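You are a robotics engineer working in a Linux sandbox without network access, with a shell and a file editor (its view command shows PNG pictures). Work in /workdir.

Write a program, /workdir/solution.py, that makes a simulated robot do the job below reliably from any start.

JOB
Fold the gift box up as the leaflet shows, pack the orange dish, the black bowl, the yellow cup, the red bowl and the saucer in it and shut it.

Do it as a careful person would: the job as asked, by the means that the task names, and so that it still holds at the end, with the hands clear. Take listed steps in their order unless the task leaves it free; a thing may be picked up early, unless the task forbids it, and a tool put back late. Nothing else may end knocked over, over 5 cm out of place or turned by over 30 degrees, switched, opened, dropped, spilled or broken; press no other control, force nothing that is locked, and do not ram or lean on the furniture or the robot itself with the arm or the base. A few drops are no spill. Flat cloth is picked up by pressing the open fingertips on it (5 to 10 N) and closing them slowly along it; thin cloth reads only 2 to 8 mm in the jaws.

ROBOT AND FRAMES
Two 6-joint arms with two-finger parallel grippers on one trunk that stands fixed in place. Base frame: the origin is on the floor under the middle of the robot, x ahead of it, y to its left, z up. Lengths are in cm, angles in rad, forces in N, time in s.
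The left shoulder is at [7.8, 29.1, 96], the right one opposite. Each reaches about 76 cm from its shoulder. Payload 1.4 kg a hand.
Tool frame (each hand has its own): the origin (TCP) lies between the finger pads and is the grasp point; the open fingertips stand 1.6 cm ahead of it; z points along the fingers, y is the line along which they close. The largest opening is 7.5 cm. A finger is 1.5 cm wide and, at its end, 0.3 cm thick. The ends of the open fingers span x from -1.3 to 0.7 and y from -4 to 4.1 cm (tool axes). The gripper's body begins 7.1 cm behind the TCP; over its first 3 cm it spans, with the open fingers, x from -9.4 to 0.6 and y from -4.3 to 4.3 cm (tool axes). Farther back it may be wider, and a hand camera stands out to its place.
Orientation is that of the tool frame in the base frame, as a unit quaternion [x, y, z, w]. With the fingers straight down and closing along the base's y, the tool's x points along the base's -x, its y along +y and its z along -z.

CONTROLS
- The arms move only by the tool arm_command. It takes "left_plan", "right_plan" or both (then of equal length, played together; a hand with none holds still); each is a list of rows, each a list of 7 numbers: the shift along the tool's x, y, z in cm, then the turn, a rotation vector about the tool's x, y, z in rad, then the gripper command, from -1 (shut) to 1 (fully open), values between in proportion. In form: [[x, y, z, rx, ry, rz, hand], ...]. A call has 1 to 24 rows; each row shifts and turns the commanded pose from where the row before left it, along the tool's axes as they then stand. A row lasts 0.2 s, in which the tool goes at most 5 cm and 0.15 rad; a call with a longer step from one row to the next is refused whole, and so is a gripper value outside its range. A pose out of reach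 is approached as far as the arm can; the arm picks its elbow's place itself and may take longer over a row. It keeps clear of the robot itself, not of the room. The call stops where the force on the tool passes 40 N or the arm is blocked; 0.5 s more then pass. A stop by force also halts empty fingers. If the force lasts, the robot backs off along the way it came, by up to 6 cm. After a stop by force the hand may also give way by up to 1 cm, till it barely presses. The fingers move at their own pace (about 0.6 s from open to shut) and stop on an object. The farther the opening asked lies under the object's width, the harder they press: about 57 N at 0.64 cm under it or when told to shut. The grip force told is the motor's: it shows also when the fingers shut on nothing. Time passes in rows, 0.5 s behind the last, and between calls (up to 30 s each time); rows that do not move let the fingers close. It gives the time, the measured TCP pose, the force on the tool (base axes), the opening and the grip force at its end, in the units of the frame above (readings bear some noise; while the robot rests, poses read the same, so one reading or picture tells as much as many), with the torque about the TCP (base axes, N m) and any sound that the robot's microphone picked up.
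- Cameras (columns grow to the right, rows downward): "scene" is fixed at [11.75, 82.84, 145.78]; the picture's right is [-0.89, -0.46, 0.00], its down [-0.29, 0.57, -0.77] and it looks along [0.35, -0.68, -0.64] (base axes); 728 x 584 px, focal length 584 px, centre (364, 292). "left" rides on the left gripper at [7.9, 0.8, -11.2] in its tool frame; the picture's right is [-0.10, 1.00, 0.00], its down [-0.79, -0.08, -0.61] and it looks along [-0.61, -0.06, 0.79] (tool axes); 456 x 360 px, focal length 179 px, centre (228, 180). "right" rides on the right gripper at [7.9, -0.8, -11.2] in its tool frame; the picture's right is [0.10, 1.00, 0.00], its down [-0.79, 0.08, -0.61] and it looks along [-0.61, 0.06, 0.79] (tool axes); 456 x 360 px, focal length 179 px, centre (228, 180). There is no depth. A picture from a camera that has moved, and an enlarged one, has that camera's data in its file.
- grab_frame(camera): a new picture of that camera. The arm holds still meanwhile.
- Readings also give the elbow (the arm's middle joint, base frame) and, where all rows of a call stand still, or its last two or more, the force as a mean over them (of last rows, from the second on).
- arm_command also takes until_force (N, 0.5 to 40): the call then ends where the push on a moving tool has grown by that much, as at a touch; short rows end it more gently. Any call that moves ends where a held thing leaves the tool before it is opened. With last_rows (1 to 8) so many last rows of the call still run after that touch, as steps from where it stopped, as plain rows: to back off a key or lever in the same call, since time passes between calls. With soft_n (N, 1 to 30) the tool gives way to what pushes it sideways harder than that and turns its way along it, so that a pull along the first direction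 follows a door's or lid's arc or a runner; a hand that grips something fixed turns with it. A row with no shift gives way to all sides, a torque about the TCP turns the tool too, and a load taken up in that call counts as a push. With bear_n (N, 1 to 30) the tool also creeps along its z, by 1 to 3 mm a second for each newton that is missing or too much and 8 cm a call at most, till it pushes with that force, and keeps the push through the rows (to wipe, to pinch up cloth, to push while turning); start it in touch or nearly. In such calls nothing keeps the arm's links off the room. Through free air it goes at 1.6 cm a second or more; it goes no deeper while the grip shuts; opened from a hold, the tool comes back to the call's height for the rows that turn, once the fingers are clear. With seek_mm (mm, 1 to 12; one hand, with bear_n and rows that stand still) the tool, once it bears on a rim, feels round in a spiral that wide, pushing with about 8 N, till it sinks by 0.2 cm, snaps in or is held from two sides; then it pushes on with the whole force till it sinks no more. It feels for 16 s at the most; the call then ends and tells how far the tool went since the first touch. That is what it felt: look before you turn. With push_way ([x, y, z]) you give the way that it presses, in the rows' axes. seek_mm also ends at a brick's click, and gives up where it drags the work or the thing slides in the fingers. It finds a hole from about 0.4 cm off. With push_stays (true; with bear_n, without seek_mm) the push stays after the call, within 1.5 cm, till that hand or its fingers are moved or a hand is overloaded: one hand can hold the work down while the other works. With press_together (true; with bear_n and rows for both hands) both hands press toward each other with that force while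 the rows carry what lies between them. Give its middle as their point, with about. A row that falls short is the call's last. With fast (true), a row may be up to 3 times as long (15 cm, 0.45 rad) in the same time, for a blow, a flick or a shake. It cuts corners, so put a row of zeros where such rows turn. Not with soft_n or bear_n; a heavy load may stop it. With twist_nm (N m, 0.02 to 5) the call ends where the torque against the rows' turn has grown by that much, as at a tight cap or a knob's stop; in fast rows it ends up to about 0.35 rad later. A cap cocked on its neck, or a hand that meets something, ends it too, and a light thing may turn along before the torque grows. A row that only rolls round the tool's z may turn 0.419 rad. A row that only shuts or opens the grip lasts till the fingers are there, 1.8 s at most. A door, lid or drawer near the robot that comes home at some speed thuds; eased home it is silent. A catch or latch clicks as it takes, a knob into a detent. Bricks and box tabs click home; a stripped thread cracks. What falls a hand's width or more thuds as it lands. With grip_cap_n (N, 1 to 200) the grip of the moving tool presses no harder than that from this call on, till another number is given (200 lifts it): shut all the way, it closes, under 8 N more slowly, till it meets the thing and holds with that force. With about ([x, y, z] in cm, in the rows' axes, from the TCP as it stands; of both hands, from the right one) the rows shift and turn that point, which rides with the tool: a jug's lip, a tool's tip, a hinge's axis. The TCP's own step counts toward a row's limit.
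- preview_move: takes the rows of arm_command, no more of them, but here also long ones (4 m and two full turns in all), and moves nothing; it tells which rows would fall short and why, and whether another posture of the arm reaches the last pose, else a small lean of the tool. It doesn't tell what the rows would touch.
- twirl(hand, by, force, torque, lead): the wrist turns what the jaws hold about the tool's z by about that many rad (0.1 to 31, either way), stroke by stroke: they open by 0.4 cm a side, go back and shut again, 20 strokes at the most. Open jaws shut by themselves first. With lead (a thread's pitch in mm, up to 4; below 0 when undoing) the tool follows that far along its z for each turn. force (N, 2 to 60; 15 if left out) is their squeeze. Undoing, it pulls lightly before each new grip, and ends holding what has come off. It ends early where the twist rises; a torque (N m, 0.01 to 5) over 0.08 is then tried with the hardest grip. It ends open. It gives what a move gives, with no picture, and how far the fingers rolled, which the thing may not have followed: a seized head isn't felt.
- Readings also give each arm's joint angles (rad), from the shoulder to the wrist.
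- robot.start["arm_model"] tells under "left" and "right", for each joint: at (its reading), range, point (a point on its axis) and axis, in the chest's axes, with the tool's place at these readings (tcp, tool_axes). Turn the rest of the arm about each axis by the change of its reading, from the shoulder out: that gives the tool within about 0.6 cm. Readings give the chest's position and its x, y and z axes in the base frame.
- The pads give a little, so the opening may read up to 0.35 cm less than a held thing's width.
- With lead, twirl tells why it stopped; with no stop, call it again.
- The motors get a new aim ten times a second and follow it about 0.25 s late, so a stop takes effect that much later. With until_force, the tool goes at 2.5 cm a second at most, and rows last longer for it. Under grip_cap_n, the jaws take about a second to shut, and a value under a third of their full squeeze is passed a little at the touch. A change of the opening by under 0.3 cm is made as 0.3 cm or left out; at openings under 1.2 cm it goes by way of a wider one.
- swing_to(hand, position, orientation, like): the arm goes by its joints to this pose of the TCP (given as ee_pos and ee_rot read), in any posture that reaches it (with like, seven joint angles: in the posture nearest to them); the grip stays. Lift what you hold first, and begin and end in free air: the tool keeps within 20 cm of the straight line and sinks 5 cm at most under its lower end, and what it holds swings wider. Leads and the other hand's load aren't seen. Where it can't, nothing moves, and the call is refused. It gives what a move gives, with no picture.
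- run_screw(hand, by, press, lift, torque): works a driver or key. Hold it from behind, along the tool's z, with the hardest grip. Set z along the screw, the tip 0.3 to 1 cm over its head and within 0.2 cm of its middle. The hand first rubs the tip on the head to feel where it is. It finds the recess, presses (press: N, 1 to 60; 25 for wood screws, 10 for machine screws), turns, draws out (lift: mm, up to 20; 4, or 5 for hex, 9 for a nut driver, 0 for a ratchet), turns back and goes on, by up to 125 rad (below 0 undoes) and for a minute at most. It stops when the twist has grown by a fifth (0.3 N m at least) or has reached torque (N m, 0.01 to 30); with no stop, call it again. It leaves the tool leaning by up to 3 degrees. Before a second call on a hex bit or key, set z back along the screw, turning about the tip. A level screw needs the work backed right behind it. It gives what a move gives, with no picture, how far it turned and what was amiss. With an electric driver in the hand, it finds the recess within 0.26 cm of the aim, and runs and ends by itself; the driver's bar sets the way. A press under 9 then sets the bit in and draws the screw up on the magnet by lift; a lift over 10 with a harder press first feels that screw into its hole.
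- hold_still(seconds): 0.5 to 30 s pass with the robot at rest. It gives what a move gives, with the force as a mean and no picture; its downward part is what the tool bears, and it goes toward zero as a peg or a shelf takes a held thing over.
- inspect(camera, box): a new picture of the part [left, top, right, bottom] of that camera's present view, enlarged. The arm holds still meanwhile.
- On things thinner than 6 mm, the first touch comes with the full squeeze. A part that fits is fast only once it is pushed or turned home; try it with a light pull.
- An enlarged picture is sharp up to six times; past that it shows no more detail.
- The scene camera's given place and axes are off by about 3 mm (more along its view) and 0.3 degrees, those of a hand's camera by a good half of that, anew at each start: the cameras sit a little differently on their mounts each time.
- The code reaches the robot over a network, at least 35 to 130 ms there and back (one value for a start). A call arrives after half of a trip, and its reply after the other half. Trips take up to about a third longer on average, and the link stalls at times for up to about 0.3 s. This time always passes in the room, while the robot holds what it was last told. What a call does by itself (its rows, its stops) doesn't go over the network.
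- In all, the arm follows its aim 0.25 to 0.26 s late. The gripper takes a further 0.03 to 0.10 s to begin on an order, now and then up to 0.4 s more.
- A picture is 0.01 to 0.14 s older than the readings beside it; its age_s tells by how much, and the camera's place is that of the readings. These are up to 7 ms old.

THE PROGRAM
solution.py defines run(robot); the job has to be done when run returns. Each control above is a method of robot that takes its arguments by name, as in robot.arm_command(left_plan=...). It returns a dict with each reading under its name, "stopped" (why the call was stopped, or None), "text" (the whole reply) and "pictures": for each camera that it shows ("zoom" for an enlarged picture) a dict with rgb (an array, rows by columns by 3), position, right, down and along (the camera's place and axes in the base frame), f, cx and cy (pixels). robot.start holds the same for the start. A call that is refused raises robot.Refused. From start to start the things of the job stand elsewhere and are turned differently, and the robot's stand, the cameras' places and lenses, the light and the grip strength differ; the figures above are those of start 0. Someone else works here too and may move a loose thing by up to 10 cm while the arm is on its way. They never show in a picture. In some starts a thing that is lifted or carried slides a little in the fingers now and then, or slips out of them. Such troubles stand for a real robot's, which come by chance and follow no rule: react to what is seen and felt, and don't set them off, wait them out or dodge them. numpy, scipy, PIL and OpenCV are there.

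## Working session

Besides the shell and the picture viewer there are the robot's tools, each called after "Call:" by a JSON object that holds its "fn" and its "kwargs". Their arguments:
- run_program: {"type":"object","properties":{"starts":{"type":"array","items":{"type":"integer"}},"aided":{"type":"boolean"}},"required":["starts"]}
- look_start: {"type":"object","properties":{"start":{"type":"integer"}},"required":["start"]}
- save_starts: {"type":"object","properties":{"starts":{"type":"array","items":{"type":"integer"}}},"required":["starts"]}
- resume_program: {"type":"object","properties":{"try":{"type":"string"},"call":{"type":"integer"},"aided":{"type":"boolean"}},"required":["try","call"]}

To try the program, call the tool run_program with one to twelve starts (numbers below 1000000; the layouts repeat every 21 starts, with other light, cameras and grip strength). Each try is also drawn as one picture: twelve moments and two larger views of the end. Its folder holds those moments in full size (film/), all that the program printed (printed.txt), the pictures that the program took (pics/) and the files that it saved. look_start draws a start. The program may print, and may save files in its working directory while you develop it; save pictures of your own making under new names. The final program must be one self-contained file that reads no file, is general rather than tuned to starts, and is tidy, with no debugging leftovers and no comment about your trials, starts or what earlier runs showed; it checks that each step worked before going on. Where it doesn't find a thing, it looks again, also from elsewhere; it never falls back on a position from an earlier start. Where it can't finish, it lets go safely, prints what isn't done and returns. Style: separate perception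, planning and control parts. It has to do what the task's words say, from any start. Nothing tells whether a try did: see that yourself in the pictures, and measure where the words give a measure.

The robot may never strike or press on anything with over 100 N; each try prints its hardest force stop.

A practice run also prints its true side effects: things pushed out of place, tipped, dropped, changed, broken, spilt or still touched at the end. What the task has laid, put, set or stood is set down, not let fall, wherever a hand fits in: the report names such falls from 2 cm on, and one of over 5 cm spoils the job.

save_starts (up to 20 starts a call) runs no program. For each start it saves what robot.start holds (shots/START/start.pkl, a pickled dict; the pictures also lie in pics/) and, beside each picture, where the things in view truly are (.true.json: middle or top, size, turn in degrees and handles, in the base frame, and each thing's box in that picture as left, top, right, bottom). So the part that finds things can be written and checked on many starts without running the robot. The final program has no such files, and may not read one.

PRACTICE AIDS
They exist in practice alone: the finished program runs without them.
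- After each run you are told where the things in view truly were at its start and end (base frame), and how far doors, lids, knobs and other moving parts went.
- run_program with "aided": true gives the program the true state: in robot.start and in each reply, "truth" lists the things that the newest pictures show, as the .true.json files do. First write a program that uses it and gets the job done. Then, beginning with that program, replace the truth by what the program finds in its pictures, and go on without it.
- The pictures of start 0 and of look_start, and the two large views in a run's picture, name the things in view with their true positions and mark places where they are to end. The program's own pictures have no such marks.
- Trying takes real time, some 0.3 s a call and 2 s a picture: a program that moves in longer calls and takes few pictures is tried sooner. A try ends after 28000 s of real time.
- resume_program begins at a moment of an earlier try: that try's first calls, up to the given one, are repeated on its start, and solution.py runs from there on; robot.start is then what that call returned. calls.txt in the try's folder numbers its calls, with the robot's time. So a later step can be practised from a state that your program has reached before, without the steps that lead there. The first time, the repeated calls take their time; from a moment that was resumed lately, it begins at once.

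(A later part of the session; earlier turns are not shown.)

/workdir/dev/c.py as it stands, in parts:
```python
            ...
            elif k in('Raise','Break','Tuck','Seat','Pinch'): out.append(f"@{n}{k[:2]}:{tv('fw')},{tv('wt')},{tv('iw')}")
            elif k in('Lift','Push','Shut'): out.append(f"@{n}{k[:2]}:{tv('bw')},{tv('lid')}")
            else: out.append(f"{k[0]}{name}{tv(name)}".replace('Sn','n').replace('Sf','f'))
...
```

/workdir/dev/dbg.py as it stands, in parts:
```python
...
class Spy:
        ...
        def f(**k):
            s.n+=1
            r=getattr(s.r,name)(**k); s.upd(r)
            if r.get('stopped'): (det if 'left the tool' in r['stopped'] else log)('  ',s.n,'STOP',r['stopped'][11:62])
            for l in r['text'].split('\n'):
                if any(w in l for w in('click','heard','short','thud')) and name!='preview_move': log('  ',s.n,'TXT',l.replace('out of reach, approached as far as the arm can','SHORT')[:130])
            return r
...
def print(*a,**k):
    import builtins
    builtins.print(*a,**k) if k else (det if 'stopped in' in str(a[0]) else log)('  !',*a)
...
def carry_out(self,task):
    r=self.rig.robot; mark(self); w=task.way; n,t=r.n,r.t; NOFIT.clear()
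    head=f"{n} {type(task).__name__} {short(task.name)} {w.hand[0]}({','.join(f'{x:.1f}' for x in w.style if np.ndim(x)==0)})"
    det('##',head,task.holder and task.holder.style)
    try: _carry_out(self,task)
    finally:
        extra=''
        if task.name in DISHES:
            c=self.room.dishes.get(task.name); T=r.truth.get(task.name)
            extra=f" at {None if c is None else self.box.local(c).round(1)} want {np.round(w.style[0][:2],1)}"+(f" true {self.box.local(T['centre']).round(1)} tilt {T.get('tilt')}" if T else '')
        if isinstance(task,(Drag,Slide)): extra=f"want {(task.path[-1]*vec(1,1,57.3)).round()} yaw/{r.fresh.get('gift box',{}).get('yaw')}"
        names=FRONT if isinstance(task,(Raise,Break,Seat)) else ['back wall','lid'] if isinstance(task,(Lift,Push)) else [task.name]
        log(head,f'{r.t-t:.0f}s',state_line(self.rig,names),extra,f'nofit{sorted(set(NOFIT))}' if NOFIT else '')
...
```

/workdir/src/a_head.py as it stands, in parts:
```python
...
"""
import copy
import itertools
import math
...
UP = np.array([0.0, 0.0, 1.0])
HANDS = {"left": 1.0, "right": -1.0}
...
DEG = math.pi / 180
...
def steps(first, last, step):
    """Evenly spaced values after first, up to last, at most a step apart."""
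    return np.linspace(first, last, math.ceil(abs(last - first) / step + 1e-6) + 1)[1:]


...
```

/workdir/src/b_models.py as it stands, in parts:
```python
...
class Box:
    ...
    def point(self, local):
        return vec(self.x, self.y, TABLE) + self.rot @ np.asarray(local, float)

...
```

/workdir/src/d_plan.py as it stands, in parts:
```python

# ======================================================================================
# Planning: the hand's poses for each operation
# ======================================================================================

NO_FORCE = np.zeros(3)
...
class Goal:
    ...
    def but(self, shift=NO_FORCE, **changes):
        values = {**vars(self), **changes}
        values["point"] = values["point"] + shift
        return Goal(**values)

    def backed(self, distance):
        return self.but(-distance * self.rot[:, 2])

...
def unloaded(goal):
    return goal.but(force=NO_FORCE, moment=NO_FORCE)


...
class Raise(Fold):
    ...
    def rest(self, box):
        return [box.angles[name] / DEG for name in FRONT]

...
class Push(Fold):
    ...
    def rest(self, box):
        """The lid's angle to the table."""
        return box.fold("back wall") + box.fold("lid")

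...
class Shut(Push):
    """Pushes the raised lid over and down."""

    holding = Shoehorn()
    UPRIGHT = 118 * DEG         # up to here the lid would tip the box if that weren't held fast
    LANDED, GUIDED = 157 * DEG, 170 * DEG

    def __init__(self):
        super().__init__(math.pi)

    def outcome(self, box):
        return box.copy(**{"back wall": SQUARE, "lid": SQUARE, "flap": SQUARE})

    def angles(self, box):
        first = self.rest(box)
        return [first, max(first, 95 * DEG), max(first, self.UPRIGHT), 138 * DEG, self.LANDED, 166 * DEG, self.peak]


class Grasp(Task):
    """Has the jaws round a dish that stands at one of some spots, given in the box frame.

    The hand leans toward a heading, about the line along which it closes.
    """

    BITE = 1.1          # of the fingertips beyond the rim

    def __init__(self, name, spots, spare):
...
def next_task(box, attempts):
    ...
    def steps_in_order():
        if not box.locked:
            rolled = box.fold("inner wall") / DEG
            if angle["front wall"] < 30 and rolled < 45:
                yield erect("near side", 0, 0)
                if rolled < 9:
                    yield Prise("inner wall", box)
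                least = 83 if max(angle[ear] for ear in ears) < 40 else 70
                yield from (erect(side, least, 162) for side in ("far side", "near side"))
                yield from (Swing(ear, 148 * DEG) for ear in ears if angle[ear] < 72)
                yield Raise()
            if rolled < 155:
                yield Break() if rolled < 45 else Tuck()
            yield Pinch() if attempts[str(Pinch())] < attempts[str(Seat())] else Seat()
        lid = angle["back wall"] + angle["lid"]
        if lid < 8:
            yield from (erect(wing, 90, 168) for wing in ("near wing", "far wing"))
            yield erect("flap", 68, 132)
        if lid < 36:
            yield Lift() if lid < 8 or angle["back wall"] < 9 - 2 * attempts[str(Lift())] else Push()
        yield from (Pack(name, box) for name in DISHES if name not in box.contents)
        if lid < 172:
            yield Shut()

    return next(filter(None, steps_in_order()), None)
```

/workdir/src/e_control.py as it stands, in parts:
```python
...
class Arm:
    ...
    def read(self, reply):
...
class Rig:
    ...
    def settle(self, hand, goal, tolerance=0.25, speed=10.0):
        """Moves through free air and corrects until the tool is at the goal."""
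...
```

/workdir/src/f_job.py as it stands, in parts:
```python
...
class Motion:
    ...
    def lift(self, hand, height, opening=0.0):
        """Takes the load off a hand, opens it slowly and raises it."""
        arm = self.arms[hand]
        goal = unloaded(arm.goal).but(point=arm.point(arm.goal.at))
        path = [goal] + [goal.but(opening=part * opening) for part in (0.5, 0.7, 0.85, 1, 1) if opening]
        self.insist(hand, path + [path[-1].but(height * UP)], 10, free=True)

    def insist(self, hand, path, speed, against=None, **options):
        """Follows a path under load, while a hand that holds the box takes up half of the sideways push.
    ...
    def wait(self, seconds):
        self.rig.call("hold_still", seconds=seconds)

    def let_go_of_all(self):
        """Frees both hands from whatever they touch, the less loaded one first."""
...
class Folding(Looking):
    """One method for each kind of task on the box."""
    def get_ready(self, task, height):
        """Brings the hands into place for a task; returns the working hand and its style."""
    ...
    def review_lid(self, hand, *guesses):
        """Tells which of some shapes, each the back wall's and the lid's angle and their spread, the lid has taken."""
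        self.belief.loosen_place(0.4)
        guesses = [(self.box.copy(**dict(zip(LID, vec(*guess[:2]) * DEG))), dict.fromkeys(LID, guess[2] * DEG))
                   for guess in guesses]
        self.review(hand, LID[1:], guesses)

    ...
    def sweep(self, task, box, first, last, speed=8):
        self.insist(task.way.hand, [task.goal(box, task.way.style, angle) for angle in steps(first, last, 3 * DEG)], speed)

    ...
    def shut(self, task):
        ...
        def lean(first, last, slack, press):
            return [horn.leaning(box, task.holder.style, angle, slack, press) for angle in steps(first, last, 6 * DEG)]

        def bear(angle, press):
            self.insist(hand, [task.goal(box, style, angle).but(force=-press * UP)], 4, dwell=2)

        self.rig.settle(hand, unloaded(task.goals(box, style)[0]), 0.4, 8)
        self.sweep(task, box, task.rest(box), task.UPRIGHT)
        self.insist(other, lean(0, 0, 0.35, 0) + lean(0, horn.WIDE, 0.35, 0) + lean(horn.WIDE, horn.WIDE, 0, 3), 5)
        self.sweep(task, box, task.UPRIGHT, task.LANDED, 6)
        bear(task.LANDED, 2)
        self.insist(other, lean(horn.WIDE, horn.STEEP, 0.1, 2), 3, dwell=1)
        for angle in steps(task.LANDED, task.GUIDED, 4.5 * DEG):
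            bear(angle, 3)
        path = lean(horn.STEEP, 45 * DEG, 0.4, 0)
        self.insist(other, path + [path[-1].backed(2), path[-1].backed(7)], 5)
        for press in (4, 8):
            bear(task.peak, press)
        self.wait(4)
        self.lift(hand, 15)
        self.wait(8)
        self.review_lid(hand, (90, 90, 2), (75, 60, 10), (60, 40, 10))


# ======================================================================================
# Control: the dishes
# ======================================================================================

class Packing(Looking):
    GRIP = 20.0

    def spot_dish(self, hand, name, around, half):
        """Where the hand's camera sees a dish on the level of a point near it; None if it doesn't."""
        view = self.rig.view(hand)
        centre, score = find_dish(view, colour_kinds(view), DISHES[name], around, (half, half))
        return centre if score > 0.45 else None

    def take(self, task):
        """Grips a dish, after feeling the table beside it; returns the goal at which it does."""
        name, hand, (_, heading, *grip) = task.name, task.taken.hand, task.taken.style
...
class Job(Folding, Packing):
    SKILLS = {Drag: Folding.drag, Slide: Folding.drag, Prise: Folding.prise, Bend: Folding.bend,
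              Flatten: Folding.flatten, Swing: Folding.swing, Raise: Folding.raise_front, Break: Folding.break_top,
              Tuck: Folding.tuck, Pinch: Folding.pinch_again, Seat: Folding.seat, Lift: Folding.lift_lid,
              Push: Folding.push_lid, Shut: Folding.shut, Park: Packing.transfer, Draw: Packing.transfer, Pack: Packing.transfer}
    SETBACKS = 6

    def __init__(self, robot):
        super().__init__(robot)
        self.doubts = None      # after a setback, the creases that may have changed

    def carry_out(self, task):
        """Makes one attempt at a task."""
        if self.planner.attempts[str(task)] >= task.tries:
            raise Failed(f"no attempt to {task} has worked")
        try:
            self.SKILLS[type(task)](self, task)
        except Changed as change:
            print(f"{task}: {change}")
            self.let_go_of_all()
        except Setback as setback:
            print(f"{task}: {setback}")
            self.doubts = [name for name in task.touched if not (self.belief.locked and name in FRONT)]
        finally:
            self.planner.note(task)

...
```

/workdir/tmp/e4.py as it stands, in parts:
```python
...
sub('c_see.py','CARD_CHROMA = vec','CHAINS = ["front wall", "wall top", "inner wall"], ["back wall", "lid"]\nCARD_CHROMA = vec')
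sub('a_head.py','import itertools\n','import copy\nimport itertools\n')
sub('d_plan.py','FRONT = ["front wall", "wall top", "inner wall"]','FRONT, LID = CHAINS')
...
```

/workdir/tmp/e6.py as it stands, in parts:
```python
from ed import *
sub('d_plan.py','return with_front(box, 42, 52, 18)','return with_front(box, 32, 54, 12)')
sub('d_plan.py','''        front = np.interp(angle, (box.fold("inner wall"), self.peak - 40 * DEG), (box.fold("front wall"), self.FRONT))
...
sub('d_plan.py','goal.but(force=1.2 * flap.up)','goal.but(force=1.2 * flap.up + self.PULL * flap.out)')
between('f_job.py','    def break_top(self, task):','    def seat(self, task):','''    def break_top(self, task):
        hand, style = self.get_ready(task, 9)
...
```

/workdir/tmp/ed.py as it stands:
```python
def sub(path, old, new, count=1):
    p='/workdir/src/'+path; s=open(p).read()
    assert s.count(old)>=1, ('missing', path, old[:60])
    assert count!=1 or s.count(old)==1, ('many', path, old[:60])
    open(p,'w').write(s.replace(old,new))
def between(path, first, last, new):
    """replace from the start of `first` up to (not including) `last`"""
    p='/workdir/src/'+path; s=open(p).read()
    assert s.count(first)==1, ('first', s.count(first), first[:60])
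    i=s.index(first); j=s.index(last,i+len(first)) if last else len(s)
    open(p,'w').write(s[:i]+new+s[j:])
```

```bash
cd /workdir && cat > tmp/e7.py <<'EOF'
from ed import *
between('f_job.py','''        def bear(angle, press):''','''

# ======================================================================================
# Control: the dishes''','''        def bear(angle, press):
            """Returns whether the lid has come down to the angle."""
            goal = task.goal(box, style, angle)
            self.insist(hand, [goal.but(force=-press * UP)], 4, dwell=2)
            return self.arms[hand].point()[2] < goal.point[2] + 0.1

        self.rig.settle(hand, unloaded(task.goals(box, style)[0]), 0.4, 8)
        self.sweep(task, box, task.rest(box), task.UPRIGHT)
        self.insist(other, lean(0, 0, 0.35, 0) + lean(0, horn.WIDE, 0.35, 0) + lean(horn.WIDE, horn.WIDE, 0, 3), 5)
        self.sweep(task, box, task.UPRIGHT, task.LANDED, 6)
        bear(task.LANDED, 2)
        self.insist(other, lean(horn.WIDE, horn.STEEP, 0.1, 2), 3, dwell=1)
        for angle in steps(task.LANDED, task.GUIDED, 4.5 * DEG):
            bear(angle, 3)
        guided = any(bear(task.GUIDED, press) for press in (4, 6, 8, 10, 12))
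        if not guided:
            self.lift(hand, 15)
        path = lean(horn.STEEP, 45 * DEG, 0.4, 0)
        self.insist(other, path + [path[-1].backed(2), path[-1].backed(9)], 5)
        if guided:
            for press in (5, 9):
                bear(task.peak, press)
            self.wait(4)
            self.lift(hand, 15)
        self.wait(8)
        self.review_lid(hand, *Shut.RESULTS)

    def press_lid(self, task):
        hand, style = self.get_ready(task, 6)
        goal = task.goals(self.box, style)[0]
        self.insist(hand, [unloaded(goal), goal], 4, dwell=2)
        self.wait(8)
        self.lift(hand, 15)
        self.wait(8)
        self.review_lid(hand, *Shut.RESULTS)
''')
sub('d_plan.py','''    LANDED, GUIDED = 157 * DEG, 170 * DEG
''','''    LANDED, GUIDED = 157 * DEG, 170 * DEG
    RESULTS = (90, 90, 2), (80, 75, 8), (60, 40, 10)
''')
sub('d_plan.py','class Grasp(Task):','''class Press(Hold):
    """Presses a lid home that has sprung up a little."""

    name, touched = "lid", ["lid", "flap"]

    def __init__(self):
        super().__init__([(x, -4) for x in (-3, 0, 3)], 12.0)

    def outcome(self, box):
        return Shut().outcome(box)

    def shapes(self, box):
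        return [self.outcome(box)]

    def goals(self, box, style):
        return [super().goals(box, style)[0].but(5.1 * UP)]


class Grasp(Task):''')
sub('d_plan.py','''            yield Shut()
''','''            yield Shut() if lid < 150 else Press()
''')
sub('f_job.py','Shut: Folding.shut, Park: Packing.transfer, Draw','Shut: Folding.shut, Press: Folding.press_lid,\n              Park: Packing.transfer, Draw')
sub('f_job.py','''        self.let_go_of_all()
        left = ''','''        self.let_go_of_all()
        for hand in HANDS:
            with contextlib.suppress(Setback):
                self.rest(hand)
        left = ''')
sub('a_head.py','import copy\n','import contextlib\nimport copy\n')
EOF
cd tmp && python3 e7.py && cd .. && sed -i "s/elif k in('Lift','Push','Shut')/elif k in('Lift','Push','Shut','Press')/" dev/c.py && sed -i 's/isinstance(task,(Lift,Push))/isinstance(task,(Lift,Push,Press))/' dev/dbg.py && cat > tmp/pr.py <<'EOF'
import re,glob,sys
for d in sorted(glob.glob(f'/workdir/runs/{sys.argv[1]}_*')):
    L=open(d+'/detail.txt').read().split('## ')[1:]; out=[]
    for t in L:
        h=t.split('\n')[0].split()
        if h[1]!='Prise' or h[2] not in sys.argv[2].split(','): continue
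        res=re.findall(r'\n\d+ Prise .*? (-?\d+),(-?\d+),(-?\d+).*?\b'+h[2]+r' -?\d+(?:±\d+)?(?:/(-?\d+))?',t)
        S=re.findall(r'F \[(.*?)\] o ([\d.]+) ([\d.]+)\s+([\d.]+) ([\d.]+)',t)
        k=[i for i,s in enumerate(S) if float(s[2])>5]
        k=k[0] if k else len(S)-2
        if res: out.append(f"{h[2]}{h[3][0]}{h[3].split(',',2)[2][:-1]}@{res[0][0]},{res[0][1]} z{S[k][0].split()[-1][:-1]} dev{S[k][3]} S"+'>'.join(f'{float(s[2]):.0f}' for s in S[k:-1])+f"={res[0][3]}")
    print(d.split('start')[1],' | '.join(out))
EOF
python3 tmp/pr.py 076 fs,Fw; OMP_NUM_THREADS=1 timeout 500 python3 tmp/p1.py q 3 2>&1 | tail -3 | cut -c1-600
```

```text
0 fsl-0.2,0.8@50,8 z-17 dev9.5 S7>0=4 | fsl-0.2,0.7@50,8 z-13 dev7.7 S10>10>9=18 | Fwl0.0,0.8@56,-8 z-23 dev6.4 S10>0=0 | Fwl0.0,0.8@56,-7 z-17 dev6.8 S13>0=6 | Fwl0.0,0.8@53,-8 z-17 dev5.3 S10>0=5 | Fwl0.0,0.8@53,-8 z-19 dev4.9 S7>8>0=11 | Fwl0.0,0.7@53,-12 z-21 dev6.3 S12>7>0=11 | Fwl0.0,0.7@53,-12 z-24 dev6.0 S14>15>15=21
12 fsr0.0,0.7@39,-11 z-20 dev6.9 S14>8>0=8 | fsl0.0,0.8@34,-4 z-17 dev6.6 S9>8>13=22 | Fwl-0.2,0.8@44,-24 z-15 dev7.0 S12>10>0=12 | Fwl0.0,0.8@38,-20 z-20 dev6.2 S12>0=13 | Fwl0.0,0.8@37,-20 z-19 dev6.1 S8>0=13
14 fsr0.0,0.8@39,-5 z-16 dev7.0 S10>0=3 | fsr0.0,0.7@39,-5 z-20 dev6.8 S7>10>0=10 | fsr0.0,0.8@38,-4 z-15 dev8.4 S14>14>0=8 | fsr0.0,0.8@38,0 z-22 dev6.9 S14>0=11 | fsr0.0,0.7@38,-3 z-20 dev7.5 S13>0=11 | fsl0.0,0.8@37,-3 z-16 dev8.3 S10>14>11=26 | Fwl0.0,0.8@51,-3 z-20 dev4.8 S13>7>0=12 | Fwl0.0,0.8@51,-4 z-19 dev4.8 S12>7>12=29
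18 fsl0.0,0.8@42,4 z-19 dev6.4 S10>0=0 | fsl0.0,0.7@42,4 z-22 dev7.0 S15>0=3 | fsl0.0,0.8@41,4 z-19 dev6.4 S13>0=5 | fsl0.0,0.8@41,8 z-23 dev6.3 S8>7>0=7 | fsl0.0,0.7@41,8 z-20 dev6.7 S9>0=9 | fsl0.0,0.6@41,4 z-16 dev6.6 S14>0=10 | fsl0.2,0.8@40,4 z-17 dev6.8 S10>7>8=18
3 fsl-0.2,0.7@45,7 z-21 dev8.4 S13>8>0=8 | fsl0.0,0.8@44,7 z-20 dev8.5 S10>0=8 | fsl0.0,0.7@44,11 z-21 dev7.8 S13>7>0=11 | fsl0.0,0.8@44,11 z-22 dev8.6 S9>0=11 | fsl0.0,0.7@43,11 z-21 dev8.4 S15>8>13=23
5 fsl0.0,0.8@35,12 z-21 dev7.4 S8>8>0=14
6 fsr0.0,0.8@44,-13 z-21 dev8.1 S8>0=0 | fsr0.0,0.7@44,-13 z-20 dev7.2 S7>0=4 | fsr0.0,0.8@44,-8 z-23 dev6.2 S14>0=6 | fsr0.2,0.8@43,-8 z-20 dev6.8 S6>0=8 | fsr0.0,0.8@41,-11 z-20 dev7.1 S13>0=7 | fsr0.0,0.7@41,-11 z-21 dev6.7 S7>9>7=20
8 fsl0.0,0.8@44,7 z-22 dev5.6 S13>7>0=10 | fsl0.0,0.7@44,7 z-17 dev6.0 S13>6>13=21 | Fwl0.0,0.8@56,-4 z-17 dev4.6 S13>8>0=8 | Fwl0.0,0.8@56,-5 z-20 dev4.7 S11>7>14=23
3 [51. -5.] Pr2.7 Be0.7 Pr0.5 Park red[45. 56.] [44,8,20] Pr0.3 Be0.1 Fl0.6 Fl0.9 [44,0,0] Sw0.1 Sw0.5 Sw0.1 Sw0.5 Ra0.2 Br0.4 Tu0.0 Se0.0 Pr1.6 Be0.0 Fl2.0 Pr2.1 Be0.0 Fl1.5 Pr0.8 Be0.1 Fl0.7 Li0.4 Pu0.0 o0.1 b0.2 y0.1 r0.2 s1.1 Sh0.0 54s
```

```bash
cd /workdir && cat > tmp/pr2.py <<'EOF'
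import re,glob,sys,numpy as np
rows={}
for d in sorted(glob.glob('/workdir/runs/07[56]_*')):
    for t in open(d+'/detail.txt').read().split('## ')[1:]:
        h=t.split('\n')[0].split()
        if h[1]!='Prise': continue
        out={'fs':(1,0),'Fw':(1,0),'ns':(-1,0),'nw':(-1,0),'iw':(0,-1),'flap':(0,1)}[h[2]]; out=np.array([*out,0.]); ax=np.cross(out,[0,0,1])
        v=lambda s:np.array(s.split(),float)
        S=re.findall(r'at \[(.*?)\] goal \[(.*?)\] drot \[(.*?)\] F \[(.*?)\] o ([\d.]+) ([\d.]+)',t)
        k=[i for i,s in enumerate(S) if float(s[5])>5]
        if not k or len(S)<k[0]+3: continue
        k=k[0]; f=lambda s:[-v(s[3])@out,-v(s[3])[2],v(s[2])@ax,(v(s[0])-v(s[1]))@out,(v(s[0])-v(s[1]))[2],float(s[4]),float(s[5])]
        rows.setdefault((h[2],float(S[-2][5])>5),[]).append(f(S[k-1])[:5]+f(S[k])+f(S[k+1]))
np.set_printoptions(precision=1,suppress=True,linewidth=200)
print('land: thrust press drot dout dz | squeezed: thrust press drot dout dz o S | rolled: same')
for k,r in sorted(rows.items()): m=np.mean(r,0); print(k,len(r),m[:5],m[5:12],m[12:],'sd thrust',np.std(r,0)[5].round(1))
EOF
python3 tmp/pr2.py
```

```text
land: thrust press drot dout dz | squeezed: thrust press drot dout dz o S | rolled: same
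('Fw', False) 10 [ 1.1 20.7 -0.2 -0.  -0.1] [ 3.1 18.8 -0.1  0.  -0.1  5.2 10.9] [ 1.9 18.9 -0.3 -0.1 -0.2  4.   4. ] sd thrust 0.3
('Fw', True) 3 [ 1.  21.3  0.  -0.2  0. ] [ 3.  21.  -1.3 -0.2  0.   5.2 12.4] [ 2.3 18.3  0.   0.2 -0.   4.4  9.9] sd thrust 0.0
('flap', False) 1 [ 1.  17.   2.   0.4  0. ] [ 4.  19.   2.   0.5  0.   5.1  9.3] [ 2.  23.   0.   0.   0.   4.8  6.4] sd thrust 0.0
('flap', True) 5 [ 0.8 18.4  0.8  0.1 -0.1] [ 3.6 18.8  0.4  0.2 -0.1  5.2  9.4] [ 2.2 18.8  0.6  0.2 -0.1  4.5  7.3] sd thrust 0.5
('fs', False) 24 [ 1.1 20.5  0.   0.1 -0.1] [ 3.2 20.   0.   0.1 -0.1  6.  10.9] [ 1.8 18.5 -0.4 -0.2 -0.2  4.6  3. ] sd thrust 0.4
('fs', True) 10 [ 1.2 19.5  0.1  0.   0. ] [ 3.  18.5 -0.3  0.  -0.   5.5 11.3] [ 2.6 17.4  0.2  0.2  0.   4.9 10.3] sd thrust 0.0
('iw', True) 11 [ 0.8 17.3  0.7  0.  -0. ] [ 3.4 18.5  1.1  0.2 -0.   5.3  9.9] [ 2.  18.8 -0.2  0.1  0.1  5.1 10.3] sd thrust 0.5
('ns', False) 2 [ 1.5 19.   1.   0.1  0. ] [ 4.  21.5  1.   0.2  0.   5.1 11.1] [ 1.5 18.5  0.   0.  -0.   4.3  6. ] sd thrust 0.0
('ns', True) 13 [ 1.7 20.2  0.5  0.1  0.1] [ 3.8 20.9  0.8  0.3  0.1  5.3 11.4] [ 2.1 18.7  0.2  0.2  0.1  5.1 10.6] sd thrust 0.7
('nw', False) 2 [ 0.5 17.   0.5 -0.1 -0.1] [ 3.  18.   1.5  0.2 -0.2  5.2  9.9] [ 1.5 19.5  0.  -0.2 -0.2  4.1  5. ] sd thrust 0.0
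('nw', True) 3 [ 1.  19.3  0.7  0.   0.1] [ 3.7 19.3  0.7  0.2  0.   5.   9.9] [ 2.  21.3  0.3  0.2  0.   4.7  9.5] sd thrust 0.5
```

```bash
cd /workdir && ls && wc -l src/*.py && cat dev/mk.sh && cat dev/c.py
```

```text
__pycache__
dev
pics
runs
shots
solution.py
src
src_bak3
src_bak4
src_bak5
start0
tmp
    86 src/a_head.py
   364 src/b_models.py
   511 src/c_see.py
   136 src/c_see2.py
   861 src/d_plan.py
   388 src/d_plan2.py
   236 src/e_control.py
   685 src/f_job.py
  3267 total
#!/bin/bash
# usage: mk.sh body.py [run call]
cd /workdir
cat src/[a-y]_*.py dev/dbg.py > solution.py
if [ -n "$2" ]; then echo "STATE='$(base64 -w0 runs/$(printf %03d $2)_*$4/s$3.pkl)'" >> solution.py; else echo "STATE=None" >> solution.py; fi
cat $1 >> solution.py
python3 -m py_compile solution.py
import sys,re,glob
run=int(sys.argv[1]); 
for s in sys.argv[2:] or sorted((d.split('start')[1] for d in glob.glob(f'runs/{run:03d}_*')),key=int):
    out=[]
    for l in open(f'runs/{run:03d}_start{s}/log.txt'):
        m=re.match(r'(\d+) ([A-Z]\w+) (\w+) ([lr])\S* \d+s (.*)',l)
        if m:
            n,k,name,h,rest=m.groups()
            def tv(x):
                q=re.search(r'\b'+x+r' (-?\d+)(?:±\d+)?(?:/(-?\d+))?',rest)
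                if not q: return '?'
                return '~'+q[1] if q[2] is None else q[2] if abs(int(q[1])-int(q[2]))<=7 else f'{q[2]}(b{q[1]})'
            if k in('Drag','Slide'): out.append('D')
            elif k in('Park','Draw','Pack'): out.append(k[:3]+name[0]+('!' if 'None' in rest else ''))
            elif k in('Raise','Break','Tuck','Seat','Pinch'): out.append(f"@{n}{k[:2]}:{tv('fw')},{tv('wt')},{tv('iw')}")
            elif k in('Lift','Push','Shut','Press'): out.append(f"@{n}{k[:2]}:{tv('bw')},{tv('lid')}")
            else: out.append(f"{k[0]}{name}{tv(name)}".replace('Sn','n').replace('Sf','f'))
        elif 'STOP' in l: out.append('[STOP%s %s]'%(l.split()[0],'blk' if 'block' in l else 'F'))
        elif l.strip().startswith('!'): out.append('['+l.strip()[2:].split(': ')[-1][:40]+']')
        elif 'TXT' in l: out.append('['+l.split('TXT')[1].strip()[:24].replace('heard: ','')+']')
        elif l.startswith('end') or l.startswith('Failed') or 'Error' in l or 'Failed:' in l: out.append('|'+l.strip()[:70])
    print(s+':',' '.join(out)); print()
```

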